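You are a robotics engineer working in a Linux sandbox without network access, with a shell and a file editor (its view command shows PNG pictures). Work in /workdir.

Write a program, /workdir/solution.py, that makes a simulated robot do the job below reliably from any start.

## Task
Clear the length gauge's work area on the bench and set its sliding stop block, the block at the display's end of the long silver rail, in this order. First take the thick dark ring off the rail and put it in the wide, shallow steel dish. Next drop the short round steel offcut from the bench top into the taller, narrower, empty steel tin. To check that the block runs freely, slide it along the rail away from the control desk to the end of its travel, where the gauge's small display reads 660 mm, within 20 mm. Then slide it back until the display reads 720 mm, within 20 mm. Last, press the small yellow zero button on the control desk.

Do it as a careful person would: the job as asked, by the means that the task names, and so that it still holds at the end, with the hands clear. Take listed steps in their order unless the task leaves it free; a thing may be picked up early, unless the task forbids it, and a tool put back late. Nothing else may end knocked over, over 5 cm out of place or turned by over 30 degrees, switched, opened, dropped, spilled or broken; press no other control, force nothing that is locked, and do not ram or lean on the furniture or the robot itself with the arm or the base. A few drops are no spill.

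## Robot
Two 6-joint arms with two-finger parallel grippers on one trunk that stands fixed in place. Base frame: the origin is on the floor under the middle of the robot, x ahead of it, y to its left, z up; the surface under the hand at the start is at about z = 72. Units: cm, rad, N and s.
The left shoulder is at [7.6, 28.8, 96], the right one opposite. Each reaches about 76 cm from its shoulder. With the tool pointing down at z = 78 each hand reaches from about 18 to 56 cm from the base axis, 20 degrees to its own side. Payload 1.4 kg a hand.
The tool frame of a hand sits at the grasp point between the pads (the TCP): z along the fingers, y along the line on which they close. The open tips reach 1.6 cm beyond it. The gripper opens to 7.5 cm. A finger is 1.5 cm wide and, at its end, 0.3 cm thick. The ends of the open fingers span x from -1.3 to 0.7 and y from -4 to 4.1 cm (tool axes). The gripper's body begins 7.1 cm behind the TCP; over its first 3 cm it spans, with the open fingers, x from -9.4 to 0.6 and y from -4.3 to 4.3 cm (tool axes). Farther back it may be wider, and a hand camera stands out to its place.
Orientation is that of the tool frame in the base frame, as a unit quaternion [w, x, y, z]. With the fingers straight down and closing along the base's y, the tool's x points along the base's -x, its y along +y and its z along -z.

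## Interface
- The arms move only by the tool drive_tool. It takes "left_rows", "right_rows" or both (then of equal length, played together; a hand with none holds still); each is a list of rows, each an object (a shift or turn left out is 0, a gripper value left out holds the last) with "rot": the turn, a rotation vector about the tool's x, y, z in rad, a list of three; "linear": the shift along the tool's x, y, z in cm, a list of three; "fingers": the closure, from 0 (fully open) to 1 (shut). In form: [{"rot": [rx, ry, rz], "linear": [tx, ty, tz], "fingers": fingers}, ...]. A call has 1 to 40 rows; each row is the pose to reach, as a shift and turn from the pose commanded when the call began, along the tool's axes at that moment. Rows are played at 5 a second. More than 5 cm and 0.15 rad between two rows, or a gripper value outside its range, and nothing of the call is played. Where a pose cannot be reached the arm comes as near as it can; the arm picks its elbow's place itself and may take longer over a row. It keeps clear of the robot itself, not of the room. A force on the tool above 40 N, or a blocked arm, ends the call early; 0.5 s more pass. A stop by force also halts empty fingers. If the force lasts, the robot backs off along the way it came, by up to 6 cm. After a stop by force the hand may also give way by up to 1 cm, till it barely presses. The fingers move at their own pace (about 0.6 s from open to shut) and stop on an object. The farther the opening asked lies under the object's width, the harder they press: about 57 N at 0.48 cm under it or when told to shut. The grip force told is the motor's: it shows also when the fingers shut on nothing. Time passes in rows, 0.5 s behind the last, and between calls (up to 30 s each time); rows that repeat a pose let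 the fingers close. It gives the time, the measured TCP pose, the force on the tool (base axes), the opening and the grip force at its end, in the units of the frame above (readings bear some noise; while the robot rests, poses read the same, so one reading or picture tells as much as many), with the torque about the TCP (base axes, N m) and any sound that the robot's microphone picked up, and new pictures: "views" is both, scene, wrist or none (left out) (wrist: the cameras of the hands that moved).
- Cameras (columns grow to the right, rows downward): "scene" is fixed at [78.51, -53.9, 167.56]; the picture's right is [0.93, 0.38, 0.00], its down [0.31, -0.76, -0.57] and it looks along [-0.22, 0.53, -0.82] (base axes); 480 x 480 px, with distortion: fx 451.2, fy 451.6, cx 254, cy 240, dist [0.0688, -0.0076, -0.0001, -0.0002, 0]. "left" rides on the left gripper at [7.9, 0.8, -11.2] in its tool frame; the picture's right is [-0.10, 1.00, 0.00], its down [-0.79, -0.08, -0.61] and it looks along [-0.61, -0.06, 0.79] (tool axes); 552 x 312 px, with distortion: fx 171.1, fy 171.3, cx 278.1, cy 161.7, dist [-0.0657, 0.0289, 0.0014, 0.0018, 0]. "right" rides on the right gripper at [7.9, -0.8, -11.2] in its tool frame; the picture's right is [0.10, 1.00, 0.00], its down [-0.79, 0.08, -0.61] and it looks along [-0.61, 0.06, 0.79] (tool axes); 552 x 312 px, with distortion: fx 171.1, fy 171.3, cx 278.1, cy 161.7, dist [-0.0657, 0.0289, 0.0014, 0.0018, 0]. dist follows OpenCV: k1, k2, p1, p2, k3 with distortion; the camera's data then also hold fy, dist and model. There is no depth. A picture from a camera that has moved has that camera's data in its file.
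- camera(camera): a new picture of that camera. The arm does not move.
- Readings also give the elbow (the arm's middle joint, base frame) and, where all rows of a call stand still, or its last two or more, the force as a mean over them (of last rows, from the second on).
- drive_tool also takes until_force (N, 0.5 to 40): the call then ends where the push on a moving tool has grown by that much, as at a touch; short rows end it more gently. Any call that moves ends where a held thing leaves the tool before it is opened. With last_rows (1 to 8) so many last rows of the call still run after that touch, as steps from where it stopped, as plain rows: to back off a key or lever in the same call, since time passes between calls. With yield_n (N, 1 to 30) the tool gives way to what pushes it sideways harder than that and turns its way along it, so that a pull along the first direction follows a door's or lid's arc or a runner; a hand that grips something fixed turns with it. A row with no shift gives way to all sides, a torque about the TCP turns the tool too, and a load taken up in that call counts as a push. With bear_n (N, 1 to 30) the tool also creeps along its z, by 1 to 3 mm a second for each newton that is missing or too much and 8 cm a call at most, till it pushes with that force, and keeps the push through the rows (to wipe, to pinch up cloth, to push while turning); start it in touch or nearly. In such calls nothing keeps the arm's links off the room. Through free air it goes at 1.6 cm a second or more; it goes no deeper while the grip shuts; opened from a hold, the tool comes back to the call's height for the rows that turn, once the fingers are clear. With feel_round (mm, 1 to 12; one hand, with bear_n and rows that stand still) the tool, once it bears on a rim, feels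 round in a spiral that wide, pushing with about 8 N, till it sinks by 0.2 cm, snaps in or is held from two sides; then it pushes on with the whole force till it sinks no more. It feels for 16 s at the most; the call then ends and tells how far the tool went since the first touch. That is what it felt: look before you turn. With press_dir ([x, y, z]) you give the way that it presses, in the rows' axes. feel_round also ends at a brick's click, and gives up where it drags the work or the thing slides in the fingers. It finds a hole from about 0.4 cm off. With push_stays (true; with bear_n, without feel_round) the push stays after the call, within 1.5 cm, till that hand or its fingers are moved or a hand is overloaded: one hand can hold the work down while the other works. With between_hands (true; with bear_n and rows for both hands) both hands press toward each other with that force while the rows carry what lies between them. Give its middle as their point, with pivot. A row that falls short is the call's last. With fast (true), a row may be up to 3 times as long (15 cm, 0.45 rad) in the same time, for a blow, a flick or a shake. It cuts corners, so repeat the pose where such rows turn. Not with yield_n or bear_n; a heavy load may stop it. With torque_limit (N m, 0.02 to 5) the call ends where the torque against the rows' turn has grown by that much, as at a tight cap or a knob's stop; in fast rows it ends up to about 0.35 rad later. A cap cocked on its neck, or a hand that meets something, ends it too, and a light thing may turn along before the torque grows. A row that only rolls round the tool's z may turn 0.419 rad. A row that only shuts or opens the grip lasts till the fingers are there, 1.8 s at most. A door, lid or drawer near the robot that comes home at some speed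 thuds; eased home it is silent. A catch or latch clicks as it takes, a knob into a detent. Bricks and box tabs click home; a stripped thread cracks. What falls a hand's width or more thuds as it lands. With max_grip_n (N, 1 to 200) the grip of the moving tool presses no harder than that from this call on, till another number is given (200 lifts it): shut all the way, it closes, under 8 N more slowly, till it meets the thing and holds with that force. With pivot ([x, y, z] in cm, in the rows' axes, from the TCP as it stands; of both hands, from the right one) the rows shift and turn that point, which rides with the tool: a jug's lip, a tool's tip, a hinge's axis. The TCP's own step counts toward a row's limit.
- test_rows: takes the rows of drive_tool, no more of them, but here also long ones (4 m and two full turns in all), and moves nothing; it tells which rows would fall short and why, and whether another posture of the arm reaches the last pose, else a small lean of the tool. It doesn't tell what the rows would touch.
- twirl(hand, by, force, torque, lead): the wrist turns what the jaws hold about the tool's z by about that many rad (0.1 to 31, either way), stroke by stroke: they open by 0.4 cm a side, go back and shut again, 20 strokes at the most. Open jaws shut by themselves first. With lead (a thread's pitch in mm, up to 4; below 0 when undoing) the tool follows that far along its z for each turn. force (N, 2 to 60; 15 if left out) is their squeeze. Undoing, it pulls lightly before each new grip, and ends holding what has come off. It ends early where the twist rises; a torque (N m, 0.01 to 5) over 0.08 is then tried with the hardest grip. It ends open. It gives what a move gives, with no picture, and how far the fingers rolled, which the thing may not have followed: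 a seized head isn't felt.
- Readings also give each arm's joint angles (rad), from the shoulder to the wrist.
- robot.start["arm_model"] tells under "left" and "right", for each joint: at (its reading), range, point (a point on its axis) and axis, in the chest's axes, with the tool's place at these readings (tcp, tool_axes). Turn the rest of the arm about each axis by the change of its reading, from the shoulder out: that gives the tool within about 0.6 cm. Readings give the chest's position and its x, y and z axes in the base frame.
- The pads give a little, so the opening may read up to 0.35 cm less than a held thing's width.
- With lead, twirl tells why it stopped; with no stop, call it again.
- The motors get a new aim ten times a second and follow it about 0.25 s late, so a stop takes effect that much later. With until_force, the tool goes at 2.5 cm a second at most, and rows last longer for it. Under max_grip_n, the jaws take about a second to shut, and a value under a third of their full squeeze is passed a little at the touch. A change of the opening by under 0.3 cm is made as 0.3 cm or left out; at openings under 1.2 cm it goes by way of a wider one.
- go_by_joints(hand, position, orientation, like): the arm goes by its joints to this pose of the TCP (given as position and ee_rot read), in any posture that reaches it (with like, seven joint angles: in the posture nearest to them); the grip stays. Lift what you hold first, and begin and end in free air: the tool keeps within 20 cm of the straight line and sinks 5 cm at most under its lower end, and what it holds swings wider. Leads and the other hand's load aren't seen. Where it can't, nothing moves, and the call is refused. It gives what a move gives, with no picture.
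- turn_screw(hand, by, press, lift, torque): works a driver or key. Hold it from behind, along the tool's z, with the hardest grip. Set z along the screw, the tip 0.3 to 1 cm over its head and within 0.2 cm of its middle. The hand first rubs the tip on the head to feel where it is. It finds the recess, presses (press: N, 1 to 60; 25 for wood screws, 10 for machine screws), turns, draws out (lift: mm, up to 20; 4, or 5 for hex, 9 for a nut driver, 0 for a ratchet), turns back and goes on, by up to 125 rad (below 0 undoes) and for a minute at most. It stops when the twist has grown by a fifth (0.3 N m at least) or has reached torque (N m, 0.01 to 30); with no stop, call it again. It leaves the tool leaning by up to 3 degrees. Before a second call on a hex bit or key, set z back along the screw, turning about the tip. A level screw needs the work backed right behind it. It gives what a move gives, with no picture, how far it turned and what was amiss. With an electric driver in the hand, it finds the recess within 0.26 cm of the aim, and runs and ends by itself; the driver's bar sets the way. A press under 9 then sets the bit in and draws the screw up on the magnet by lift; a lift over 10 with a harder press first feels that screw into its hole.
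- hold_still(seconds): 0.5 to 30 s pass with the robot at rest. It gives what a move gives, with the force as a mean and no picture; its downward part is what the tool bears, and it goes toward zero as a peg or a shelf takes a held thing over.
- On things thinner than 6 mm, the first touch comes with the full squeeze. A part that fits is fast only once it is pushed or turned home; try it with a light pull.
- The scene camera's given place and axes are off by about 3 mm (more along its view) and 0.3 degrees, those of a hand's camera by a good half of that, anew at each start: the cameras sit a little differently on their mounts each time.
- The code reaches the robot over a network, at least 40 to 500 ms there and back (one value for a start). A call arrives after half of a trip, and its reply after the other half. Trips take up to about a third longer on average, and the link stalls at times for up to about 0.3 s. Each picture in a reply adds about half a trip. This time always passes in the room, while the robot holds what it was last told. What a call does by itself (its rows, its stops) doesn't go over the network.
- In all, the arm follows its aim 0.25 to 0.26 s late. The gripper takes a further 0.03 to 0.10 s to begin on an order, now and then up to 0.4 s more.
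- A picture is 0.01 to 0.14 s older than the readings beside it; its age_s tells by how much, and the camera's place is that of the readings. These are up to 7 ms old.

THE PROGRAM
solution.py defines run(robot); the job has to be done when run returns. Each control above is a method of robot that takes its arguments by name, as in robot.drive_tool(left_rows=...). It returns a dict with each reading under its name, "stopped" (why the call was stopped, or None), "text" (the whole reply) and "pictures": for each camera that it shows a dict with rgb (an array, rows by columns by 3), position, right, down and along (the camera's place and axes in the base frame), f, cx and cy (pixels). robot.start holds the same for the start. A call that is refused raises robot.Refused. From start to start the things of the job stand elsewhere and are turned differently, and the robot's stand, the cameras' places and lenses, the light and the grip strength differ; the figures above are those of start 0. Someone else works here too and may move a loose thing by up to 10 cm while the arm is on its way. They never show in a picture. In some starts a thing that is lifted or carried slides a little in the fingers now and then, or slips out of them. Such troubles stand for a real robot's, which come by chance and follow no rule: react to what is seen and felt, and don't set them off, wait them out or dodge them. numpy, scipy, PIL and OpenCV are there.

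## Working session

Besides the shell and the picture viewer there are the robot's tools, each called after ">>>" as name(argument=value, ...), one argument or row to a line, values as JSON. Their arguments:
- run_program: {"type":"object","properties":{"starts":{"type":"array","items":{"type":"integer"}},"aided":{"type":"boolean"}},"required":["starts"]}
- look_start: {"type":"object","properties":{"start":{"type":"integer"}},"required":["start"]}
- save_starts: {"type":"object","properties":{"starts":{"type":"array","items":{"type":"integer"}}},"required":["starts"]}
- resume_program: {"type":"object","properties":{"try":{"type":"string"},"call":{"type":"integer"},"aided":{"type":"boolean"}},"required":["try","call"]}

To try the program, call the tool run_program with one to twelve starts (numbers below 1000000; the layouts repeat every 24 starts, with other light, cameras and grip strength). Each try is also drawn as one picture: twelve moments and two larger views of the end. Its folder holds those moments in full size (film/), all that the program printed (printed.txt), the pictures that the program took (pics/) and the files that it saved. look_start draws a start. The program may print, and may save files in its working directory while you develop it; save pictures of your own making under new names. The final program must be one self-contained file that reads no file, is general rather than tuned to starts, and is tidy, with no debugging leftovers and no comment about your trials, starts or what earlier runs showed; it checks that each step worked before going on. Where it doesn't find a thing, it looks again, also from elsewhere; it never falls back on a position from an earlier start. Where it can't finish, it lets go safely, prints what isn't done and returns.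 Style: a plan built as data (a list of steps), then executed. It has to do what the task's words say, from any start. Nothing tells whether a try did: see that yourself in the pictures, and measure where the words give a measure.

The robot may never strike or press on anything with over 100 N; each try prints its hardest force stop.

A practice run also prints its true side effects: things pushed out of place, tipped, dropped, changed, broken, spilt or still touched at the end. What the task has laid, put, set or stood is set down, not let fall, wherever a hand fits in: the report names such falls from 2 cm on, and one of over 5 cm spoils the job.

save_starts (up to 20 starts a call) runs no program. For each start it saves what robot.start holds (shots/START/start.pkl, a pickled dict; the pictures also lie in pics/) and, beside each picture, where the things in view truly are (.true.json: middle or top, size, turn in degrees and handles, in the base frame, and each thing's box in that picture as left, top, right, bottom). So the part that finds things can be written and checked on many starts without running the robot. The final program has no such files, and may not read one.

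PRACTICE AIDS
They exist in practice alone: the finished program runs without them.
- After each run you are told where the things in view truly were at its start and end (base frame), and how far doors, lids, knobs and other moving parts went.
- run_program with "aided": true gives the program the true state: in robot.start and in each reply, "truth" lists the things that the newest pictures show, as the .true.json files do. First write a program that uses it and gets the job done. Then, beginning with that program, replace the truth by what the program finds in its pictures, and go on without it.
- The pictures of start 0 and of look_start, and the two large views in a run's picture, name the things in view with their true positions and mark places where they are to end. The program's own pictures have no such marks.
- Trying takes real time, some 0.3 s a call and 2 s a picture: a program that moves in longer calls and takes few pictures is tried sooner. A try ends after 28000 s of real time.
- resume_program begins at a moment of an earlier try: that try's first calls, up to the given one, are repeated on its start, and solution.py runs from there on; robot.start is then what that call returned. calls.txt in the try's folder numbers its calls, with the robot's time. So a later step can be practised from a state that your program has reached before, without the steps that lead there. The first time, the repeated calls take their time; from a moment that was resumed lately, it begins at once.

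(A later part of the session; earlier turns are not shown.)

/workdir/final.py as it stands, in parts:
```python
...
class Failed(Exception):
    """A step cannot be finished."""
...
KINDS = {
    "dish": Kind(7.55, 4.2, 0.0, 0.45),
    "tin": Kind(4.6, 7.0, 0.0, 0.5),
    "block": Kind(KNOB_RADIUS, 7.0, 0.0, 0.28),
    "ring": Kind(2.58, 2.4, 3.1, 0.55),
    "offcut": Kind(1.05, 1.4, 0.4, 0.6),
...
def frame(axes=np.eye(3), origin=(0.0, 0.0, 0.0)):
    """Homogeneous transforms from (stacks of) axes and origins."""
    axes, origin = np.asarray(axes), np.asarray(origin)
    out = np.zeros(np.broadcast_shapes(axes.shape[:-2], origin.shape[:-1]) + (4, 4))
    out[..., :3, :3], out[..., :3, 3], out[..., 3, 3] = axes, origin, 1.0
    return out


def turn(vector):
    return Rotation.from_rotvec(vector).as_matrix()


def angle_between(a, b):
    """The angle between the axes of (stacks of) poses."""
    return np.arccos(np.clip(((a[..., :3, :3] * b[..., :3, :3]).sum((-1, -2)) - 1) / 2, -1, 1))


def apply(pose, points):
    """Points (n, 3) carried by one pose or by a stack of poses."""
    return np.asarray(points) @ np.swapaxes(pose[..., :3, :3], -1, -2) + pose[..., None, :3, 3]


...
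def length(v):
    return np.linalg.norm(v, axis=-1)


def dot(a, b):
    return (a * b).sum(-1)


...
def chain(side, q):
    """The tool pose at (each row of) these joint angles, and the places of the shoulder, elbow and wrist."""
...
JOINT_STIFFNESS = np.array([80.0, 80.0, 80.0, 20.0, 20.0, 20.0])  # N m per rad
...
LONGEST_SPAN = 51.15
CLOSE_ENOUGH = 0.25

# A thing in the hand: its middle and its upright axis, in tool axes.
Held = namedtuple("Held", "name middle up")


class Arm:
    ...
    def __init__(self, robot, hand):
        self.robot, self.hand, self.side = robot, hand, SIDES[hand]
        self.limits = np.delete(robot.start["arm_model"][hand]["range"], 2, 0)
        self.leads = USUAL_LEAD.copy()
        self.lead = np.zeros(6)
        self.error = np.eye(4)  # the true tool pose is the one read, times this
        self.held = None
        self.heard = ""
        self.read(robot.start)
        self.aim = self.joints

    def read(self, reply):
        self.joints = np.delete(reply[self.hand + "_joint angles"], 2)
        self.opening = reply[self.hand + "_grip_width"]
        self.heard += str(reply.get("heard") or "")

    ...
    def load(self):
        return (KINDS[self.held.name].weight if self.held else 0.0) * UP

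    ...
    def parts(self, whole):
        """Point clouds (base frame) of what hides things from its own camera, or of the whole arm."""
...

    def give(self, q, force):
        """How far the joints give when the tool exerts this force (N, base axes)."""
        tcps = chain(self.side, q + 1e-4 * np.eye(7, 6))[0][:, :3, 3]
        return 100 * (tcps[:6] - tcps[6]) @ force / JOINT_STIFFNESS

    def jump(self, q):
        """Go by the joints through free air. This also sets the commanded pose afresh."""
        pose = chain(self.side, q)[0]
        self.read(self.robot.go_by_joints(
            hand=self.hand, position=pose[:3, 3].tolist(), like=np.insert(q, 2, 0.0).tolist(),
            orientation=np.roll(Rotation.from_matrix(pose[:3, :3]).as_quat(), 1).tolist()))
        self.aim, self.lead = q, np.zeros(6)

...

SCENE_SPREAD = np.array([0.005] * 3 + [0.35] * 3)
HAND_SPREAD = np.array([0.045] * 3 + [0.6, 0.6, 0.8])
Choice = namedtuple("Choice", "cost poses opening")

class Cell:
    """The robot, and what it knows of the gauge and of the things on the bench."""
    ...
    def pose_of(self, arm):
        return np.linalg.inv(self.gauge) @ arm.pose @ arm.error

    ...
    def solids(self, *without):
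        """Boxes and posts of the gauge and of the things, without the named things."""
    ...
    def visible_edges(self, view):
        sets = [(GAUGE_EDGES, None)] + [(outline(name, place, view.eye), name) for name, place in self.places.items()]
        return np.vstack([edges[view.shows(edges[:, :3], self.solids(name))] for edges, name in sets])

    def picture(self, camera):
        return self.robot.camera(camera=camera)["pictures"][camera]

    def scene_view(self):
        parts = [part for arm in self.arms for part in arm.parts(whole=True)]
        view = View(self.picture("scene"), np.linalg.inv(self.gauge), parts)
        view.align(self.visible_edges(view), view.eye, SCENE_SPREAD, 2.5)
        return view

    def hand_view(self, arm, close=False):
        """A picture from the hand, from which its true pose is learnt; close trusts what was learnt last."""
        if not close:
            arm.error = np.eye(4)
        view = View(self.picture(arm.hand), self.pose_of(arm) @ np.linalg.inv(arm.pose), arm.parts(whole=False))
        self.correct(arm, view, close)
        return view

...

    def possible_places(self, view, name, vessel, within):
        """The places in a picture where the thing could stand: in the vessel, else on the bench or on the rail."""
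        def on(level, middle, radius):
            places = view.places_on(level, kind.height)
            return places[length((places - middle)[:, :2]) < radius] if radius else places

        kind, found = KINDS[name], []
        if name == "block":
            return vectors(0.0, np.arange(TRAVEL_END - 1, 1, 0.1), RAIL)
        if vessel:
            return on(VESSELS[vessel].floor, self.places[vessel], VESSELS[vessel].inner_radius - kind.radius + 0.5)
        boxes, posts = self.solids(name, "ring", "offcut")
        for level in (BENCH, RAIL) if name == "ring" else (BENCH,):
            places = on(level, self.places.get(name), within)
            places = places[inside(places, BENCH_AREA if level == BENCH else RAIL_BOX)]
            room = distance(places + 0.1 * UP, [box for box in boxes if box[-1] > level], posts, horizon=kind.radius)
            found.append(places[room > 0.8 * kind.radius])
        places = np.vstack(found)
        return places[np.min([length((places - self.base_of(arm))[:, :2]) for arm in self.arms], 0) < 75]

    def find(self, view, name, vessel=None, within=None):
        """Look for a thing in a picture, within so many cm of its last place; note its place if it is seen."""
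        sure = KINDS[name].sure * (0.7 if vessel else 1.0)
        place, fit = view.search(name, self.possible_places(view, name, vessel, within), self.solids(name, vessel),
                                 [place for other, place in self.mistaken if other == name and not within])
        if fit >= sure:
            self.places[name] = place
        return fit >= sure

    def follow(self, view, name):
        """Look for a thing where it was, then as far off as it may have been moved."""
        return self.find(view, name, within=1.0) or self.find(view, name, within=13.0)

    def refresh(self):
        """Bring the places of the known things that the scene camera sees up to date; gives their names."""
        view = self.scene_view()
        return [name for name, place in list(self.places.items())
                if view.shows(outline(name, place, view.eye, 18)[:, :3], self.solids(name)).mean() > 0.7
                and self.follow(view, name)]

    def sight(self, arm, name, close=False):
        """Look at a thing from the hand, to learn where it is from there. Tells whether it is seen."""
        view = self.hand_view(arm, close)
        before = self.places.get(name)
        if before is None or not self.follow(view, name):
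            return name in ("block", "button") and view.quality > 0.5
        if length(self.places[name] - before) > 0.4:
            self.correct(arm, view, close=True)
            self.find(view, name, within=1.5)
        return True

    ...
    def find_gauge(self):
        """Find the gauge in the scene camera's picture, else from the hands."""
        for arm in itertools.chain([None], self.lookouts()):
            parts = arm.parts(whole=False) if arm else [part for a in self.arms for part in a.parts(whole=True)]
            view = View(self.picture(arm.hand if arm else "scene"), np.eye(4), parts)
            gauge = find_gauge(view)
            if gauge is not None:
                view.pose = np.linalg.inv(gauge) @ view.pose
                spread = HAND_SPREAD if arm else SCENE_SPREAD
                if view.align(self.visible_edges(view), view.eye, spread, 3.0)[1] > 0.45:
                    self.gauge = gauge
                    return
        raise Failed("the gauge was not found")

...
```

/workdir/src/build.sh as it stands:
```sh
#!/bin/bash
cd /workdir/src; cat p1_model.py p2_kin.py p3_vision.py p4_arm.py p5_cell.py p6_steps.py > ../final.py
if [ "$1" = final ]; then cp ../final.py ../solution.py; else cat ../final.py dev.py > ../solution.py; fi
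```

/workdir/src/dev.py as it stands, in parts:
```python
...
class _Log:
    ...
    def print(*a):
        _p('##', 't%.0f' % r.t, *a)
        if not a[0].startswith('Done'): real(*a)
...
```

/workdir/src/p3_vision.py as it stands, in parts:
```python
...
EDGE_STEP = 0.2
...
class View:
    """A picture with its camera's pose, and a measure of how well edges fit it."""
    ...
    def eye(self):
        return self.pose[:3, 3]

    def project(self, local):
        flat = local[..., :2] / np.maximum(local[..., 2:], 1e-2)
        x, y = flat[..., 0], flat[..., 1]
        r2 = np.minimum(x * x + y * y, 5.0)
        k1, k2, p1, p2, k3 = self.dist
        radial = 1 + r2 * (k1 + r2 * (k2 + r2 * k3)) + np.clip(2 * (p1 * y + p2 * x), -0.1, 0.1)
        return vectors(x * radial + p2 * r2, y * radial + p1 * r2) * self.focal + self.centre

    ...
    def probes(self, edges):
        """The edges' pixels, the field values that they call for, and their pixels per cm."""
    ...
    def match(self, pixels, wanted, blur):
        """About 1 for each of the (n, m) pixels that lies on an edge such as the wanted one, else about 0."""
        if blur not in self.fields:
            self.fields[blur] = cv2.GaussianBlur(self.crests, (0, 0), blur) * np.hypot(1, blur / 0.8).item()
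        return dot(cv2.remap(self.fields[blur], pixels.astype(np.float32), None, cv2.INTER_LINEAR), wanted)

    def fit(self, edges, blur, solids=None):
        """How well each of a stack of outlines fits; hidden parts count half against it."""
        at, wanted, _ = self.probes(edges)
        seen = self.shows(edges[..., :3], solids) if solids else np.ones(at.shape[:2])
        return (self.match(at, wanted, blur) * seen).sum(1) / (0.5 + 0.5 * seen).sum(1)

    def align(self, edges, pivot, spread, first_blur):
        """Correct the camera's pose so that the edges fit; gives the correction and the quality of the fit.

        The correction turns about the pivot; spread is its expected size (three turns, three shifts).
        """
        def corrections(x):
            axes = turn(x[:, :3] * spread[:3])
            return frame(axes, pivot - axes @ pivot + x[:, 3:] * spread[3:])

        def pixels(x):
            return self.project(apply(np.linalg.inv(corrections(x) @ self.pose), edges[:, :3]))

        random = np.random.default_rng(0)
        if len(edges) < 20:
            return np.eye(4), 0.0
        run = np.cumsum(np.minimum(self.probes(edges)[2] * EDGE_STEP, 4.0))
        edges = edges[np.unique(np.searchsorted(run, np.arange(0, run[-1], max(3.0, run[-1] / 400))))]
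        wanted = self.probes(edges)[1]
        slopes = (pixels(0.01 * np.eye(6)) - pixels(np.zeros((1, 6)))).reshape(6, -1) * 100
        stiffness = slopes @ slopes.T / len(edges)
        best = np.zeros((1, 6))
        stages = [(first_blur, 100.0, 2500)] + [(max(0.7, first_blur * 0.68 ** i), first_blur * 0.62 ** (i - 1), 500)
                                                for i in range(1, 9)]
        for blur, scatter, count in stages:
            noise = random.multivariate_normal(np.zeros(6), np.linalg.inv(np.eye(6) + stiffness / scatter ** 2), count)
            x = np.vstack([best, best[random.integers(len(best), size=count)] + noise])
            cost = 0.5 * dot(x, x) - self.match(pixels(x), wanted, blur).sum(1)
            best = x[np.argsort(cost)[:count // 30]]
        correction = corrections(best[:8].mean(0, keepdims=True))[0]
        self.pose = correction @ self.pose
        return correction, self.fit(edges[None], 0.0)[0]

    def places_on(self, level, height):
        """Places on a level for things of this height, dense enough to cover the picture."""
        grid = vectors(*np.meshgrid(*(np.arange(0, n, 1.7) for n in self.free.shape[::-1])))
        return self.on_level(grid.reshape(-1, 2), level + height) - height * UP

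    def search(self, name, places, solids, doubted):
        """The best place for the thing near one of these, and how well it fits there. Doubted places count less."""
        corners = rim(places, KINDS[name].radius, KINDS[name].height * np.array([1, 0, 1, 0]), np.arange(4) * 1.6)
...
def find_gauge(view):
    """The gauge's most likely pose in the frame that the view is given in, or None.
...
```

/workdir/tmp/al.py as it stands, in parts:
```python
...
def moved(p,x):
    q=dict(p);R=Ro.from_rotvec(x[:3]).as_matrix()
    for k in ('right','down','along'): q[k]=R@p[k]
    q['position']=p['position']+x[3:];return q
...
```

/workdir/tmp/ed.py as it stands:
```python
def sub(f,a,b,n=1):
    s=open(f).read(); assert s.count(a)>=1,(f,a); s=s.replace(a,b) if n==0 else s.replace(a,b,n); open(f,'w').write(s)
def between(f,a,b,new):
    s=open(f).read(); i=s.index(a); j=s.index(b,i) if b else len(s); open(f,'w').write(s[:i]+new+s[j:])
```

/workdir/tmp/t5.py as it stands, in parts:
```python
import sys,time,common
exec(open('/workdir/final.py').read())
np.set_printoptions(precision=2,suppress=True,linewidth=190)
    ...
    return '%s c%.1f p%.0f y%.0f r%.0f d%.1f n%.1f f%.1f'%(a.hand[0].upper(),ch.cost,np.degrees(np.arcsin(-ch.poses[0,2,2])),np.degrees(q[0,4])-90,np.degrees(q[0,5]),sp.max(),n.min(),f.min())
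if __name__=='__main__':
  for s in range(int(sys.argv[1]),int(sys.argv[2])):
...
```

```bash
cd /workdir; cat runs/013_start3/log.txt | cut -c1-200 | head -120; ls runs/013_start3; cat tmp/ed.py tmp/m.py tmp/common.py tmp/t6.py
```

```text
 scene 4_scene dish 0.78 [-37.01  17.71  72.  ] | tin 0.88 [-35.1  -5.7] | block 0.59 [ 0.  -0.1] | ring 0.84 [  0.6 -39.6] | offcut 0.83 [-7.1 -7.6]
## t3 Done: find the gauge and the things
 scene 5_scene dish 0.78 [-37.05  17.72  72.  ] | tin 0.88 [-35.1  -5.7] | block 0.58 [ 0.  -0.1] | ring 0.84 [  0.6 -39.7] | offcut 0.83 [-7.1 -7.6]
 scene 7_scene dish 0.78 [-37.06  17.7   72.  ] | tin 0.88 [-35.1  -5.7] | block 0.59 [ 0.  -0.1] | ring 0.79 [  0.6 -39.6] | offcut 0.83 [-7.1 -7.6]
 look 8_right  q0.67 rot [-0.1 -2.3  1.9] t [-0.16 -0.03  1.12] at [ -0.2 -39.6  83.7]
   find ring 0.83 [  0.67 -39.62  73.6 ]
   go 10 right [ 73.9 -25.4  77.6] err [-0.4 -0.1 -0.8] dq [-0.1  0.3  0.6  0.1  0.   0.3] settle 
 look 11_right close q0.81 rot [-0.4 -1.8  2. ] t [ 0.22 -0.05  0.93] at [  0.  -39.9  77.7]
   find ring 0.77 [  0.87 -39.59  73.6 ]
 APPROACH ring right t23 cost 1.4 pitch 36 yaw/roll [ 1. -9.] span 49.7 room [4.] [2.59] open 7.5
   go 14 right [ 73.7 -25.2  74.9] err [-0.11 -0.08  0.15] dq [-0.  -0.5  0.6  0.   0.1 -0. ] settle touch
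   grip 15 right 0.0 5.12
   go 16 right [ 73.7 -25.2  81.9] err [-0.56 -0.11 -1.04] dq [-0.   0.3  0.9  0.5  0.1  0.1]  
PICK None {'ring': ([72.7, -25.7, 80.1], 3), 'offcut': ([65.9, 6.4, 72.7], 0)}
 scene 18_scene dish 0.61 [-37.02  17.71  72.  ] | tin 0.88 [-35.1  -5.7] | block 0.58 [ 0.  -0.1] | offcut 0.82 [-7.1 -7.6]
 look 19_right  q0.66 rot [-0.9 -1.9  1.7] t [-0.65  0.31  0.62] at [-38.7  17.   83.8]
   find dish 0.55 [-37.05  17.68  72.  ]
 look 21_right close q0.72 rot [-0.8 -1.8  1.5] t [-0.82  0.39  0.47] at [-37.5  17.2  80.2]
   find dish 0.64 [-37.06  17.67  72.  ]
 APPROACH dish right t40 cost 0.5 pitch 34 yaw/roll [ 0. -2.] span 49.9 room [1.32] [2.3] open 6.6
   go 23 right [37.1 31.1 75.8] err [0.06 0.06 0.13] dq [ 0.1  0.2 -0.9  0.8  0.2 -0.6]  touch
   grip 24 right 6.6 6.6
PUT True {'ring': ([36.4, 31.7, 74.6], 0), 'offcut': ([65.9, 6.4, 72.7], 0)}
 look 26_right  q0.69 rot [-0.9 -2.   1.6] t [-0.59 -0.15  0.6 ] at [-36.9  16.9  84.9]
   find ring 0.55 [-36.6   17.12  73.4 ]
LIES_IN True {'ring': ([36.4, 31.7, 74.6], 0), 'offcut': ([65.9, 6.4, 72.7], 0)}
## t50 Done: put the ring in the dish
 scene 27_scene dish 0.68 [-37.05  17.7   72.  ] | tin 0.88 [-35.1  -5.7] | block 0.58 [ 0.  -0.1] | offcut 0.83 [-7.1 -7.6]
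   grip 30 left 3.5 3.5
 scene 32_scene dish 0.73 [-37.07  17.66  72.  ] | tin 0.79 [-35.1  -5.7] | block 0.58 [ 0.  -0.1] | offcut 0.78 [-7.1 -7.7]
 look 33_left  q0.71 rot [-3.2  3.1 -3.2] t [ 0.39  1.01 -0.9 ] at [-7.5 -6.7 80. ]
   find offcut 0.82 [-7.07 -7.84 72.  ]
   grip 34 left 4.5 4.49
 look 36_left close q0.74 rot [-3.2  4.1 -3.1] t [ 0.65  1.   -1.  ] at [-7.4 -8.  75.4]
   find offcut 0.90 [-6.88 -7.9  72.  ]
 APPROACH offcut left t79 cost 1.4 pitch 46 yaw/roll [23. 22.] span 49.4 room [1.09] [2.91] open 4.5
   go 37 left [65.5  5.4 74.8] err [ 0.1  -0.03 -0.04] dq [ 0.   0.6 -1.2  0.8  0.2  0.1] settle touch
   grip 38 left 0.0 2.05
PICK None {'ring': ([36.4, 31.7, 74.6], 0), 'offcut': ([65.6, 6.2, 79.4], 1)}
 scene 41_scene dish 0.73 [-37.09  17.68  72.  ] | tin 0.88 [-35.1  -5.7] | block 0.59 [ 0.  -0.1]
 look 42_left  q0.70 rot [-2.3  4.5 -5. ] t [ 0.79  1.56 -0.87] at [-35.6  -4.3  86.1]
   find tin 0.56 [-35.05  -5.71  72.  ]
 look 44_left close q0.71 rot [-2.   4.6 -5. ] t [ 0.99  1.6  -0.7 ] at [-35.1  -5.6  82.3]
   find tin 0.46 [-35.1   -5.75  72.  ]
   find tin 0.46 [-35.1   -5.75  72.  ]
 scene 47_scene dish 0.74 [-37.08  17.67  72.  ] | tin 0.89 [-35.1  -5.7] | block 0.59 [ 0.  -0.1]
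 look 48_left  q0.70 rot [-2.1  4.5 -4.7] t [ 0.86  1.67 -0.88] at [-35.2  -5.8  85.9]
   find tin 0.57 [-35.01  -5.71  72.  ]
 look 51_left close q0.71 rot [-1.9  4.7 -4.8] t [ 0.89  1.45 -0.77] at [-35.3  -5.8  82.2]
   find tin 0.44 [-35.07  -5.76  72.  ]
   find tin 0.44 [-35.07  -5.76  72.  ]
 scene 54_scene dish 0.75 [-37.07  17.66  72.  ] | tin 0.88 [-35.1  -5.7] | block 0.59 [ 0.  -0.1]
 look 55_left  q0.70 rot [-2.2  4.5 -4.6] t [ 0.79  1.33 -0.82] at [-35.1  -5.6  85.8]
   find tin 0.60 [-35.03  -5.74  72.  ]
 look 57_left close q0.73 rot [-2.   4.6 -4.8] t [ 0.93  1.41 -0.72] at [-35.   -5.5  82.4]
   find tin 0.48 [-34.86  -5.84  72.  ]
   find tin 0.47 [-34.83  -5.85  72.  ]
 APPROACH tin None
PUT False {'ring': ([36.4, 31.7, 74.6], 0), 'offcut': ([37.4, 8.8, 84.5], 21)}
 scene 60_scene dish 0.74 [-37.06  17.66  72.  ] | tin 0.87 [-35.1  -5.7] | block 0.60 [ 0.  -0.2]
 look 61_left  q0.68 rot [-2.2  4.4 -4.8] t [ 0.93  1.54 -1.02] at [-35.2  -5.6  85.5]
   find tin 0.54 [-34.95  -5.74  72.  ]
 look 63_left close q0.72 rot [-2.1  4.4 -4.7] t [ 0.9   1.54 -0.78] at [-35.1  -5.7  82.5]
   find tin 0.47 [-34.97  -5.76  72.  ]
   find tin 0.47 [-34.97  -5.76  72.  ]
 scene 66_scene dish 0.74 [-37.06  17.65  72.  ] | tin 0.88 [-35.1  -5.7] | block 0.59 [ 0.  -0.1]
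 look 67_left  q0.52 rot [-1.7  4.8 -5.7] t [ 0.78  1.21 -0.2 ] at [-35.2  -6.   86.3]
   find tin 0.25 [-34.98  -6.31  72.  ]
   find tin 0.25 [-34.98  -6.31  72.  ]
 scene 68_scene tin 0.88 [-35.13  -5.67  72.  ]
 APPROACH tin None
PUT False {'ring': ([36.4, 31.7, 74.6], 0), 'offcut': ([37.6, 8.6, 84.7], 22)}
 scene 70_scene dish 0.74 [-37.1   17.67  72.  ] | tin 0.88 [-35.1  -5.7] | block 0.58 [ 0.  -0.1]
 look 71_left  q0.67 rot [-1.8  4.5 -4.6] t [ 0.71  1.48 -0.83] at [-35.4  -5.4  85.1]
   find tin 0.56 [-35.02  -5.71  72.  ]
 look 73_left close q0.75 rot [-1.8  4.5 -4.6] t [ 0.85  1.47 -0.72] at [-35.   -5.6  82.3]
   find tin 0.49 [-34.96  -5.74  72.  ]
   find tin 0.49 [-34.96  -5.74  72.  ]
 scene 76_scene dish 0.74 [-37.08  17.67  72.  ] | tin 0.88 [-35.1  -5.7] | block 0.59 [ 0.  -0.1]
 look 77_left  q0.68 rot [-2.2  4.5 -4.7] t [ 0.89  1.51 -0.89] at [-35.1  -5.7  85.7]
   find tin 0.58 [-34.95  -5.71  72.  ]
 look 79_left close q0.69 rot [-2.1  4.6 -4.8] t [ 1.07  1.49 -0.75] at [-34.8  -5.9  82.4]
   find tin 0.42 [-34.94  -5.69  72.  ]
   find tin 0.44 [-34.74  -5.78  72.  ]
 scene 82_scene dish 0.74 [-37.05  17.67  72.  ] | tin 0.88 [-35.1  -5.7] | block 0.59 [ 0.  -0.1]
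 look 83_left  q0.67 rot [-2.2  4.6 -4.8] t [ 0.92  1.52 -0.89] at [-35.2  -5.6  85.6]
   find tin 0.59 [-34.98  -5.71  72.  ]
 look 85_left close q0.72 rot [-1.9  4.6 -4.8] t [ 0.98  1.53 -0.72] at [-35.1  -5.5  82.3]
   find tin 0.47 [-34.83  -5.79  72.  ]
   find tin 0.47 [-34.83  -5.79  72.  ]
 APPROACH tin None
PUT False {'ring': ([36.4, 31.7, 74.6], 0), 'offcut': ([37.3, 8.7, 84.7], 22)}
 scene 88_scene dish 0.74 [-37.05  17.66  72.  ] | tin 0.88 [-35.1  -5.7] | block 0.58 [ 0.  -0.1]
 look 89_left  q0.67 rot [-2.3  4.5 -4.8] t [ 0.86  1.53 -0.82] at [-35.   -5.8  85.8]
   find tin 0.57 [-35.05  -5.71  72.  ]
 look 91_left close q0.70 rot [-2.   4.7 -4.8] t [ 0.9   1.52 -0.66] at [-35.3  -5.6  82.4]
   find tin 0.46 [-35.05  -5.72  72.  ]
   find tin 0.46 [-35.05  -5.72  72.  ]
 scene 94_scene dish 0.75 [-37.07  17.67  72.  ] | tin 0.88 [-35.1  -5.7] | block 0.59 [ 0.  -0.1]
 look 95_left  q0.68 rot [-2.2  4.7 -4.9] t [ 0.84  1.54 -0.84] at [-35.3  -5.7  85.6]
   find tin 0.56 [-35.01  -5.74  72.  ]
 look 97_left close q0.71 rot [-1.7  4.4 -4.7] t [ 0.78  1.58 -0.68] at [-35.2  -5.7  82.4]
   find tin 0.43 [-34.98  -5.74  72.  ]
   find tin 0.43 [-34.98  -5.74  72.  ]
 scene 100_scene dish 0.75 [-37.03  17.62  72.  ] | tin 0.88 [-35.1  -5.7] | block 0.58 [ 0.  -0.1]
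 look 101_left  q0.67 rot [-2.2  4.6 -4.7] t [ 0.95  1.56 -0.93] at [-34.9  -5.6  85.5]
   find tin 0.57 [-35.08  -5.66  72.  ]
 look 103_left close q0.69 rot [-2.   4.6 -4.8] t [ 0.98  1.54 -0.74] at [-35.2  -5.6  82.4]
   find tin 0.47 [-34.87  -5.71  72.  ]
   find tin 0.47 [-34.87  -5.71  72.  ]
 APPROACH tin None
PUT False {'ring': ([36.4, 31.7, 74.6], 0), 'offcut': ([37.4, 8.6, 84.8], 21)}
 scene 106_scene dish 0.75 [-37.08  17.67  72.  ] | tin 0.88 [-35.1  -5.7] | block 0.58 [ 0.  -0.1]
 look 107_left  q0.52 rot [-1.7  4.8 -5.9] t [ 0.97  1.22 -0.28] at [-35.2  -6.1  86.3]
   find tin 0.31 [-34.71  -6.45  72.  ]
   find tin 0.31 [-34.71  -6.45  72.  ]
 scene 108_scene tin 0.89 [-35.12  -5.66  72.  ]
 APPROACH tin None
PUT False {'ring': ([36.4, 31.7, 74.6], 0), 'offcut': ([37.4, 8.6, 84.8], 21)}
calls.txt
film
film.png
log.pkl
log.txt
pics
printed.txt
solution.py
v004_scene.jpg
v005_scene.jpg
v007_scene.jpg
v008_right.jpg
v011_right.jpg
v018_scene.jpg
v019_right.jpg
v021_right.jpg
v026_right.jpg
v027_scene.jpg
v032_scene.jpg
v033_left.jpg
v036_left.jpg
v041_scene.jpg
v042_left.jpg
v044_left.jpg
v047_scene.jpg
v048_left.jpg
v051_left.jpg
v054_scene.jpg
v055_left.jpg
v057_left.jpg
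v060_scene.jpg
v061_left.jpg
v063_left.jpg
v066_scene.jpg
v067_left.jpg
v068_scene.jpg
v070_scene.jpg
v071_left.jpg
v073_left.jpg
v076_scene.jpg
v077_left.jpg
v079_left.jpg
v082_scene.jpg
v083_left.jpg
v085_left.jpg
v088_scene.jpg
v089_left.jpg
v091_left.jpg
v094_scene.jpg
v095_left.jpg
v097_left.jpg
v100_scene.jpg
v101_left.jpg
v103_left.jpg
v106_scene.jpg
v107_left.jpg
v108_scene.jpg
v110_scene.jpg
v111_left.jpg
v113_left.jpg
v116_scene.jpg
v117_left.jpg
v119_left.jpg
v122_scene.jpg
v123_left.jpg
v125_left.jpg
v128_scene.jpg
v129_left.jpg
v131_left.jpg
v134_scene.jpg
v135_left.jpg
v137_left.jpg
v140_scene.jpg
v141_left.jpg
v143_left.jpg
v146_scene.jpg
v147_left.jpg
v149_left.jpg
v152_scene.jpg
v153_left.jpg
v155_left.jpg
v158_scene.jpg
v159_left.jpg
v161_left.jpg
v164_scene.jpg
v165_left.jpg
v166_scene.jpg
v168_scene.jpg
v169_left.jpg
v171_left.jpg
v174_scene.jpg
v175_left.jpg
v177_left.jpg
v180_scene.jpg
v181_left.jpg
v183_left.jpg
v186_scene.jpg
v187_left.jpg
v189_left.jpg
v192_scene.jpg
v193_left.jpg
v195_left.jpg
v198_scene.jpg
v199_left.jpg
v201_left.jpg
v204_scene.jpg
v205_left.jpg
v207_left.jpg
v210_scene.jpg
v211_left.jpg
v213_left.jpg
v216_scene.jpg
v217_left.jpg
v219_left.jpg
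v222_scene.jpg
v223_left.jpg
v225_left.jpg
v228_scene.jpg
v229_left.jpg
v231_left.jpg
v234_scene.jpg
v235_left.jpg
v237_left.jpg
v240_scene.jpg
v241_left.jpg
v243_left.jpg
v246_scene.jpg
v247_left.jpg
v248_scene.jpg
v250_scene.jpg
v251_left.jpg
v253_left.jpg
v256_scene.jpg
v257_left.jpg
v259_left.jpg
v262_scene.jpg
v263_left.jpg
v266_left.jpg
v269_left.jpg
def sub(f,a,b,n=1):
    s=open(f).read(); assert s.count(a)>=1,(f,a); s=s.replace(a,b) if n==0 else s.replace(a,b,n); open(f,'w').write(s)
def between(f,a,b,new):
    s=open(f).read(); i=s.index(a); j=s.index(b,i) if b else len(s); open(f,'w').write(s[:i]+new+s[j:])
import sys,cv2,numpy as np,glob
# montage: m.py cols file...
cols=int(sys.argv[1]);ims=[]
for f in sys.argv[2:]:
    ims+= [cv2.imread(g) for g in sorted(glob.glob(f))]
h=max(i.shape[0] for i in ims);w=max(i.shape[1] for i in ims)
ims=[np.pad(i,((0,h-i.shape[0]),(0,w-i.shape[1]),(0,0))) for i in ims]
while len(ims)%cols: ims.append(ims[0]*0)
cv2.imwrite('/workdir/tmp/a.png',np.vstack([np.hstack(ims[i:i+cols]) for i in range(0,len(ims),cols)]))
import pickle,json,numpy as np,cv2
def load(s): return pickle.load(open(f'/workdir/shots/{s}/start.pkl','rb'))
def truth(s):
    T={}
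    for c in ('left','right','scene'):
        for t in json.load(open(f'/workdir/shots/{s}/pics/000_{c}.true.json'))['things']: T[t['name']]=t
    return T
def bench(s):
    """R,t: bench frame (origin under jaw, +y toward desk, +x away from robot) -> base"""
    T=truth(s); j=T['gauge jaw']; a=np.array(j['axis'],float); a/=np.linalg.norm(a)
    y=-a; x=np.array([y[1],-y[0],0]); R=np.stack([x,y,[0,0,1]],1)
    return R,np.array([j['centre'][0],j['centre'][1],0])
def project(p,P):
    P=np.asarray(P,float)-p['position']
    z=P@p['along']; x=P@p['right']/z; y=P@p['down']/z
    k1,k2,p1,p2,k3=p['dist']; r2=x*x+y*y; k=1+k1*r2+k2*r2*r2+k3*r2**3
    return np.stack([p['f']*(x*k+2*p1*x*y+p2*(r2+2*x*x))+p['cx'],p['fy']*(y*k+p1*(r2+2*y*y)+2*p2*x*y)+p['cy']],-1)
def ortho(s,z,x0,x1,y0,y1,res,cam='scene'):
    p=load(s)['pictures'][cam]; R,t=bench(s)
    xs=np.arange(x1,x0,-res); ys=np.arange(y1,y0,-res)
    X,Y=np.meshgrid(xs,ys,indexing='ij')
    P=np.stack([X,Y,np.full_like(X,z)],-1)@R.T+t
    uv=project(p,P).astype(np.float32)
    return cv2.remap(p['rgb'][:,:,::-1].copy(),uv[...,0],uv[...,1],cv2.INTER_CUBIC)
import sys,json
sys.path.insert(0,'/workdir/tmp')
from t5 import *
c=mk(0);arm=c.arms[0]
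del c.places['ring'],c.places['offcut']
print(c.places)
def pic(n):
    p=json.load(open(f'/workdir/runs/006_start0/pics/{n}.json'));p['rgb']=cv2.imread(f'/workdir/runs/006_start0/pics/{n}.png')[:,:,::-1].copy();return p
p0=c.robot.start['pictures']['left']
cam=lambda p:frame(np.stack([p['right'],p['down'],p['along']],1),p['position'])
arm.read(c.robot.start);mount=np.linalg.inv(arm.pose)@cam(p0)
ims=[]
for n,close in (('076_left',False),('079_left',True),('083_left',False),('089_left',True)):
    p=pic(n);arm.joints=joints_for(1,cam(p)@np.linalg.inv(mount))[0];arm.opening=2.0;arm.held=Held('offcut',np.array([0,0,.8]),UP)
    c.picture=lambda cam:p
    t=time.process_time()
    v=c.hand_view(arm,close);t1=time.process_time()
    pl=c.possible_places(v,'tin',None);pl=pl[length((pl-c.places['tin'])[:,:2])<13];t2=time.process_time()
    r=v.search('tin',pl,c.solids('tin'));t3=time.process_time()
    print(n,v.quality,r,len(pl),np.degrees(Rotation.from_matrix(arm.error[:3,:3]).as_rotvec()),arm.error[:3,3],t1-t,t2-t1,t3-t2)
    im=v.rgb[:,:,::-1].copy();im[v.free==0,0]=130
    for u,w in v.pixels(c.visible_edges(v)[::2,:3]).round().astype(int):
        if 0<=w<im.shape[0] and 0<=u<im.shape[1]: im[w,u]=(0,0,255)
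    ims.append(im)
cv2.imwrite('/workdir/tmp/a.png',np.vstack([np.hstack(ims[:2]),np.hstack(ims[2:])]))
```

```bash
cd /workdir; cat tmp/t9.py tmp/t10.py; nproc; free -m
```

```text
import pickle,glob,sys,re
exec(open('final.py').read())
np.set_printoptions(precision=1,suppress=True,linewidth=190)
for d in sys.argv[1:]:
  for f in sorted(glob.glob(f'runs/{d}/log.pkl')):
    L=pickle.load(open(f,'rb'));print(f);txt=open(f.replace('.pkl','.txt')).read();last=None
    for tag,pose,st,found in L['views']:
        if 'scene' in tag: continue
        places,hand,q,op,err,held,G,close=st;side=SIDES[hand]
        if not close: continue
        T=chain(side,q)[0];dq=np.degrees(joints_for(side,T@err)[0]-q)
        key=(hand,tuple(np.round(q,0)))
        if key==last: continue
        last=key
        print(' ',tag.ljust(9),re.search(tag+r' \w* q([\d.]+)',txt)[1],'dq',dq,'q',np.degrees(q).round(),held[0] if held else '')
import pickle,glob,sys,re
exec(open('final.py').read())
from scipy.optimize import minimize
np.set_printoptions(precision=2,suppress=True,linewidth=190)
def vec(E): return np.r_[Rotation.from_matrix(E[:3,:3]).as_rotvec(),E[:3,3]]
def jac(side,q):
    T=chain(side,q+1e-5*np.eye(7,6))[0];return np.array([vec(np.linalg.inv(T[6])@t) for t in T[:6]]).T/1e-5
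groups=[]
for d in sys.argv[1:]:
  for f in sorted(glob.glob(f'runs/{d}/log.pkl')):
    L=pickle.load(open(f,'rb'));txt=open(f.replace('.pkl','.txt')).read();G={};last=None
    for tag,pose,st,found in L['views']:
        if 'scene' in tag: continue
        places,hand,q,op,err,held,g,close=st;side=SIDES[hand]
        if not close or float(re.search(' '+tag+r' \w* q([\d.]+)',txt)[1])<.7: continue
        if last is not None and np.abs(q-last).max()<.2: continue
        last=q
        G.setdefault(hand,[]).append((jac(side,q),vec(err),q,held,side))
    groups+=list(G.values())
print(len(groups),sum(map(len,groups)))
def nll(p,show=False):
    s=np.exp(p[:16]);mu=np.radians(p[16:22]);tot=0
    for g in groups:
        J=np.vstack([x[0] for x in g]);e=np.concatenate([x[1] for x in g])-J@mu;n=len(g)
        C=J@np.diag(np.radians(s[:6])**2)@J.T+np.kron(np.ones((n,n)),np.diag(np.r_[[np.radians(s[12])]*3,[s[13]]*3]**2))
        for i,x in enumerate(g): C[6*i:6*i+6,6*i:6*i+6]+=x[0]@np.diag(np.radians(s[6:12])**2)@x[0].T+np.diag(np.r_[[np.radians(s[14])]*3,[s[15]]*3]**2)
        tot+=.5*e@np.linalg.solve(C,e)+.5*np.linalg.slogdet(C)[1]
    return tot
r=minimize(nll,np.r_[np.zeros(12),-1,-1,-1,-1,np.zeros(6)],method='L-BFGS-B')
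s=np.exp(r.x[:16]);print(r.fun,'const joints',s[:6],'varying',s[6:12],'const tool',s[12:14],'noise',s[14:],'mean',r.x[16:])
E=np.array([x[1] for g in groups for x in g]);print('mean',np.degrees(E[:,:3].mean(0)),E[:,3:].mean(0),'sd',np.degrees(E[:,:3].std(0)),E[:,3:].std(0))
2
               total        used        free      shared  buff/cache   available
Mem:            3984         322        3215          13         670        3662
Swap:              0           0           0
```

```bash
cd /workdir; python3 tmp/m.py 2 runs/013_start3/v061_left.jpg runs/013_start3/v063_left.jpg runs/013_start3/v067_left.jpg runs/013_start3/pics/063_left.png; ls runs/013_start3/pics | head -20
```

```text
000_left.json
000_left.png
000_right.json
000_right.png
000_scene.json
000_scene.png
003_scene.json
003_scene.png
004_scene.json
004_scene.png
005_scene.json
005_scene.png
008_scene.json
008_scene.png
009_right.json
009_right.png
012_right.json
012_right.png
022_scene.json
022_scene.png
```

View /workdir/tmp/a.png

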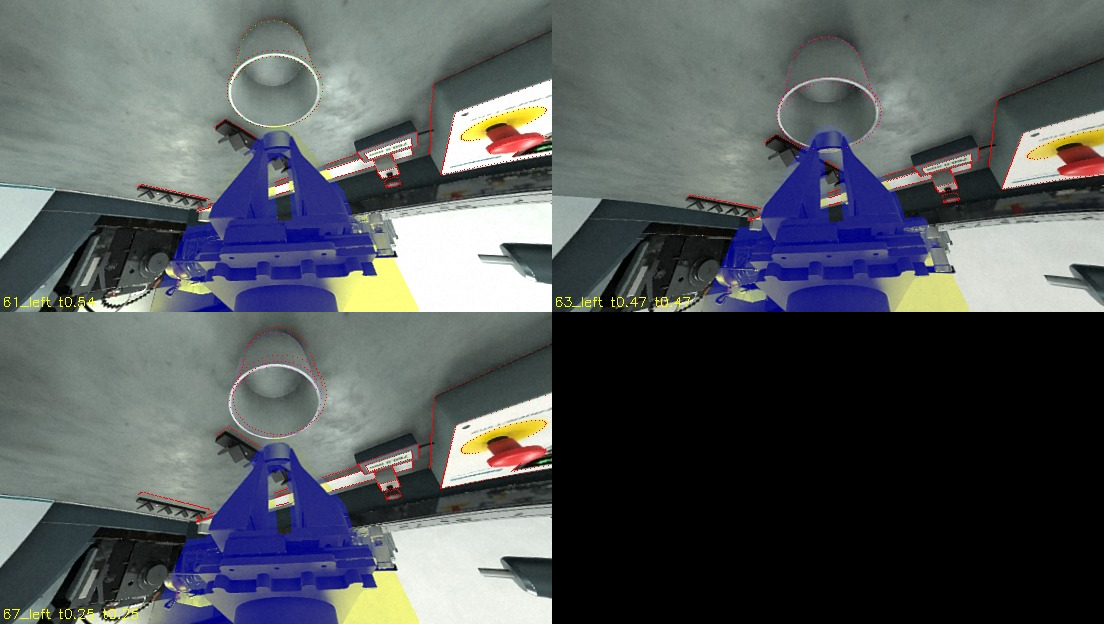

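```bash
cd /workdir; cp -r src src_v13; cd src; python3 - <<'EOF'
exec(open('../tmp/ed.py').read())
# --- align with a full spread matrix about a pose
between('p3_vision.py','    def align(self','    def places_on','''    def align(self, edges, pivot, spread, first_blur):
        """Correct the camera's pose so that the edges fit; gives the correction and the quality of the fit.

        The correction is a turn and a shift in the axes of the pose pivot; spread is its covariance.
        """
        def corrections(x):
            return pivot @ displacement(x @ scale.T) @ np.linalg.inv(pivot)

        def pixels(x):
            return self.project(apply(np.linalg.inv(corrections(x) @ self.pose), edges[:, :3]))

        def cost(x, blur):
            return 0.5 * dot(x, x) - self.match(pixels(x), wanted, blur).sum(1)

        def narrow_down(blur):
            best = np.zeros((1, 6))
            stages = [(blur, 100.0, 2500)] + [(max(0.7, blur * 0.68 ** i), blur * 0.62 ** (i - 1), 500)
                                              for i in range(1, 9)]
            for blur, scatter, count in stages:
                reach = np.linalg.inv(np.eye(6) + stiffness / scatter ** 2)
                x = best[random.integers(len(best), size=count)] + random.multivariate_normal(np.zeros(6), reach, count)
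                x = np.vstack([best, x])
                best = x[np.argsort(cost(x, blur))[:count // 30]]
            return best[:8].mean(0)

        if len(edges) < 20:
            return np.zeros(6), 0.0
        random, scale = np.random.default_rng(0), np.linalg.cholesky(spread)
        run = np.cumsum(np.minimum(self.probes(edges)[2] * EDGE_STEP, 4.0))
        edges = edges[np.unique(np.searchsorted(run, np.arange(0, run[-1], max(3.0, run[-1] / 400))))]
        wanted = self.probes(edges)[1]
        slopes = (pixels(0.01 * np.eye(6)) - pixels(np.zeros((1, 6)))).reshape(6, -1) * 100
        stiffness = slopes @ slopes.T / len(edges)
        candidates = np.array([narrow_down(blur) for blur in first_blur])
        best = candidates[cost(candidates, 0.7).argmin()]
        self.pose = corrections(best) @ self.pose
        return scale @ best, self.fit(edges[None], 0.0)[0]

''')
sub('p3_vision.py','def align(self, edges, pivot, spread, first_blur):','def align(self, edges, pivot, spread, blurs):')
sub('p3_vision.py','for blur in first_blur]','for blur in blurs]')
sub('p3_vision.py','''spread is its covariance.
''','''spread is its covariance.
        It is sought once from each of the blurs down.
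''')
sub('p1_model.py','def angle_between','''def displacement(vector):
    """The transform that (each row of) three turns and three shifts stands for."""
    return frame(turn(vector[..., :3]), vector[..., 3:])


def as_vector(transform):
    return np.concatenate([Rotation.from_matrix(transform[..., :3, :3]).as_rotvec(), transform[..., :3, 3]], -1)


def angle_between''')
sub('p4_arm.py','CLOSE_ENOUGH = 0.25\n','''CLOSE_ENOUGH = 0.25
# What sets the true tool pose off the one read: offsets of the six joints, then a turn and a shift of the tool.
USUAL_OFFSETS = np.r_[np.radians([0.0, 0.7, -0.7, 1.5, 0.0, -1.0]), np.zeros(6)]
OFFSET_SPREAD = np.r_[np.radians([0.8, 0.5, 1.0, 3.0, 1.2, 2.2, 0.4, 0.4, 0.4]), 0.55, 0.55, 0.55]
POSTURE_SPREAD = np.r_[np.radians([0.2, 0.2, 0.2, 0.6, 0.5, 0.4, 0.35, 0.35, 0.35]), 0.35, 0.35, 0.35]
''')
sub('p4_arm.py','''times this
''','''times this
        self.offsets = USUAL_OFFSETS.copy()
        self.doubt = 1.0  # the share of their spread that the offsets are still unsure by
''')
between('p4_arm.py','    def give(','    def jump','''    def slopes(self, q):
        """How the tool turns and shifts, in its own axes, with each joint and with each offset of its own."""
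        poses = chain(self.side, q + 1e-4 * np.eye(7, 6))[0]
        return np.c_[1e4 * as_vector(np.linalg.inv(poses[6]) @ poses[:6]).T, np.eye(6)]

    def give(self, q, force):
        """How far the joints give when the tool exerts this force (N, base axes)."""
        return 0.01 * force @ chain(self.side, q)[0][:3, :3] @ self.slopes(q)[3:, :6] / JOINT_STIFFNESS

    def expect_error(self):
        """Reckon the error of the tool's pose in this posture; gives its covariance."""
        slopes = self.slopes(self.joints)
        self.error = displacement(slopes @ self.offsets)
        return slopes * ((self.doubt * OFFSET_SPREAD) ** 2 + POSTURE_SPREAD ** 2) @ slopes.T

    def learn_offsets(self):
        """Take over what the error that was just seen tells of the offsets."""
        seen, slopes = self.error, self.slopes(self.joints)
        gain = (slopes * (self.doubt * OFFSET_SPREAD) ** 2).T @ np.linalg.inv(self.expect_error())
        self.offsets += gain @ (as_vector(seen) - as_vector(self.error))
        self.error, self.doubt = seen, 0.35

''')
sub('p5_cell.py','''SCENE_SPREAD = np.array([0.005] * 3 + [0.35] * 3)
HAND_SPREAD = np.array([0.045] * 3 + [0.6, 0.6, 0.8])
''','''SCENE_SPREAD = np.diag([0.005] * 3 + [0.35] * 3) ** 2
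CLOSE_SPREAD = np.diag([0.014] * 3 + [0.25] * 3) ** 2
MOVED_AT_MOST = 13.0
''')
sub('p5_cell.py','view.align(self.visible_edges(view), view.eye, SCENE_SPREAD, 2.5)','view.align(self.visible_edges(view), view.pose, SCENE_SPREAD, [2.5])')
between('p5_cell.py','        if not close:\n            arm.error','    def possible_places','''        spread = CLOSE_SPREAD if close else arm.expect_error()
        view = View(self.picture(arm.hand), self.pose_of(arm) @ np.linalg.inv(arm.pose), arm.parts(whole=False))
        self.correct(arm, view, spread)
        return view

    def correct(self, arm, view, spread):
        blurs = [3.0, 2.0] if spread is CLOSE_SPREAD else [6.0, 4.5, 3.0]
        correction, view.quality = view.align(self.visible_edges(view), self.pose_of(arm), spread, blurs)
        arm.error = arm.error @ displacement(correction)

''')
sub('p5_cell.py','self.correct(arm, view, close=True)\n            self.find(view, name, within=1.5)\n','self.correct(arm, view, CLOSE_SPREAD)\n            self.find(view, name, within=1.5)\n        if close and view.quality > 0.6:\n            arm.learn_offsets()\n')
between('p5_cell.py','        sure = KINDS[name].sure * (0.7','    def refresh','''        place, fit = view.search(name, self.possible_places(view, name, vessel, within), self.solids(name, vessel),
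                                 [place for other, place in self.mistaken if other == name and not within])
        # Less will do in a vessel, and where the best place far and wide is the one that the thing had.
        expected = vessel or (fit and within == MOVED_AT_MOST and length(place - self.places[name]) < 1.0)
        seen = fit >= KINDS[name].sure * (0.7 if expected else 1.0)
        if seen:
            self.places[name] = place
        return seen

    def follow(self, view, name):
        """Look for a thing where it was, then as far off as it may have been moved."""
        return self.find(view, name, within=1.0) or self.find(view, name, within=MOVED_AT_MOST)

''')
between('p5_cell.py','''            parts = arm.parts(whole=False) if arm''','''        raise Failed("the gauge''','''            parts = arm.parts(whole=False) if arm else [part for a in self.arms for part in a.parts(whole=True)]
            view = View(self.picture(arm.hand if arm else "scene"), np.eye(4), parts)
            gauge = find_gauge(view)
            if gauge is not None:
                view.pose = np.linalg.inv(gauge) @ view.pose
                pivot, spread = (np.linalg.inv(gauge) @ arm.pose, arm.expect_error()) if arm else (view.pose, SCENE_SPREAD)
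                if view.align(self.visible_edges(view), pivot, spread, [3.0])[1] > 0.45:
                    self.gauge = gauge
                    return
''')
EOF
./build.sh; cat > ../tmp/t11.py <<'EOF'
# offline replay of all hand looks of logged runs
import pickle,glob,sys,re,time
exec(open('/workdir/final.py').read())
np.set_printoptions(precision=2,suppress=True,linewidth=190)
class R: pass
def mkcell():
    r=R(); r.start=pickle.load(open('/workdir/shots/0/start.pkl','rb')); return Cell(r)
def looks(f):
    L=pickle.load(open(f,'rb'));txt=open(f.replace('.pkl','.txt')).read()
    P={f'{n}_{cam}':(p,js) for n,cam,p,js in L['pics']}
    for tag,pose,st,found in L['views']:
        if 'scene' in tag: continue
        yield tag,P[tag][0],st,found,float(re.search(' '+tag+r' \w* q([\d.]+)',txt)[1])
if __name__=='__main__':
  for d in sys.argv[1:]:
    for f in sorted(glob.glob(f'/workdir/runs/{d}/log.pkl')):
        c=mkcell();print(f);n=0
        for tag,p,st,found,q0 in looks(f):
            places,hand,q,op,err,held,G,close=st;arm=c.arms[hand=='right'];n+=1
            if n>16: break
            c.gauge=G;c.places=dict(places);arm.joints=q;arm.opening=op;arm.held=held and Held(*held);c.picture=lambda cam:p
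            name=found[0][0] if found else 'button'
            old=Cell.hand_view; V=[]
            def hv(arm,close=False):
                if not close: arm.expect_error()
                e0=arm.error; v=old(c,arm,close); V.append((v,e0)); return v
            c.hand_view=hv; t=time.process_time()
            os=View.search; F=[]
            def se(s,*a): r=os(s,*a); F.append(round(float(r[1]),2)); return r
            View.search=se
            seen=c.sight(arm,name,close) if name in places or name=='button' else c.hand_view(arm,close)
            View.search=os
            v,e0=V[0];d=as_vector(np.linalg.inv(e0)@arm.error);d2=as_vector(np.linalg.inv(err)@arm.error)
            print(' ',tag.ljust(9),'c' if close else ' ',name.ljust(6),'q %.2f>%.2f'%(q0,v.quality),'surprise %.1f %.1f'%(np.degrees(length(d[:3])),length(d[3:])),'vs old %.1f %.1f'%(np.degrees(length(d2[:3])),length(d2[3:])),[round(float(x[2]),2) for x in found],F,'%.1fs'%(time.process_time()-t))
EOF
cd ..; python3 tmp/t11.py 013_start3 013_start9
```

```text
/workdir/runs/013_start3/log.pkl
  8_right     ring   q 0.67>0.56 surprise 4.9 1.9 vs old 0.5 0.1 [0.83] [0.83] 1.1s
  11_right  c ring   q 0.81>0.81 surprise 1.0 0.5 vs old 0.0 0.0 [0.77] [0.77] 0.8s
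  19_right    dish   q 0.66>0.75 surprise 0.6 0.8 vs old 0.8 0.6 [0.55] [0.65] 1.0s
  21_right  c dish   q 0.72>0.71 surprise 0.7 0.6 vs old 0.1 0.0 [0.64] [0.64] 0.7s
  26_right    ring   q 0.69>0.72 surprise 0.6 0.5 vs old 0.2 0.1 [0.55] [] 1.0s
  33_left     offcut q 0.71>0.71 surprise 5.4 1.2 vs old 0.2 0.1 [0.82] [0.81] 0.9s
  36_left   c offcut q 0.74>0.75 surprise 0.9 0.2 vs old 0.2 0.0 [0.9] [0.89] 0.7s
  42_left     tin    q 0.70>0.77 surprise 1.1 1.9 vs old 0.5 0.2 [0.56] [0.65] 0.9s
  44_left   c tin    q 0.71>0.71 surprise 0.1 0.2 vs old 0.2 0.1 [0.46, 0.46] [0.46, 0.46] 1.6s
  48_left     tin    q 0.70>0.74 surprise 0.4 1.2 vs old 0.5 0.2 [0.57] [0.58] 0.9s
  51_left   c tin    q 0.71>0.70 surprise 0.3 0.4 vs old 0.3 0.1 [0.44, 0.44] [0.5, 0.5] 1.6s
  55_left     tin    q 0.70>0.76 surprise 0.3 0.6 vs old 0.6 0.4 [0.6] [0.6] 0.8s
  57_left   c tin    q 0.73>0.71 surprise 0.5 0.3 vs old 0.2 0.1 [0.48, 0.47] [0.46, 0.46] 1.6s
  61_left     tin    q 0.68>0.75 surprise 0.3 0.7 vs old 0.7 0.5 [0.54] [0.59] 0.8s
  63_left   c tin    q 0.72>0.72 surprise 0.1 0.2 vs old 0.5 0.2 [0.47, 0.47] [0.48, 0.48] 1.6s
  67_left     tin    q 0.52>0.76 surprise 0.4 0.4 vs old 1.0 0.8 [0.25, 0.25] [0.6] 0.9s
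/workdir/runs/013_start9/log.pkl
  8_right     ring   q 0.75>0.78 surprise 3.9 1.7 vs old 3.5 1.3 [0.67] [0.8] 1.0s
  11_right  c ring   q 0.78>0.73 surprise 1.3 0.6 vs old 1.4 0.6 [0.66] [0.83] 0.7s
  23_right    ring   q 0.74>0.81 surprise 2.0 0.9 vs old 3.9 1.5 [0.67] [0.76] 0.9s
  26_right  c ring   q 0.79>0.74 surprise 1.7 0.8 vs old 4.6 2.1 [0.71] [0.58, 0.55] 1.5s
  33_right    dish   q 0.53>0.74 surprise 2.4 1.0 vs old 3.1 2.1 [0.27, 0.64, 0.64] [0.63, 0.64] 1.6s
  35_right  c dish   q 0.69>0.70 surprise 0.7 0.7 vs old 2.2 1.5 [0.59] [0.52, 0.61] 1.4s
  42_right    ring   q 0.69>0.63 surprise 1.6 1.4 vs old 2.1 1.0 [0.53] [] 0.8s
  47_right    offcut q 0.72>0.74 surprise 2.3 0.6 vs old 1.2 0.5 [0.86] [0.84] 0.9s
  50_right  c offcut q 0.76>0.66 surprise 0.9 0.8 vs old 1.3 0.1 [0.82] [0.86] 0.6s
  59_right    tin    q 0.48>0.76 surprise 1.1 0.9 vs old 2.7 1.3 [0.56, 0.63] [0.79] 1.0s
  62_right  c tin    q 0.63>0.73 surprise 0.9 0.3 vs old 2.9 1.3 [0.54] [0.66, 0.71] 1.4s
  67_right    offcut q 0.61>0.60 surprise 0.6 0.8 vs old 3.1 1.4 [0.38, 0.35] [] 0.9s
  74_left     block  q 0.73>0.71 surprise 2.1 2.0 vs old 0.1 0.0 [0.52] [0.51] 1.0s
  77_left   c block  q 0.85>0.84 surprise 0.3 0.2 vs old 0.0 0.0 [0.39] [0.39] 0.6s
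  93_right    block  q 0.69>0.74 surprise 0.8 0.3 vs old 0.1 0.1 [0.49] [0.49] 0.8s
  95_right  c block  q 0.71>0.69 surprise 0.7 0.2 vs old 0.2 0.2 [0.51] [0.5] 0.7s
```

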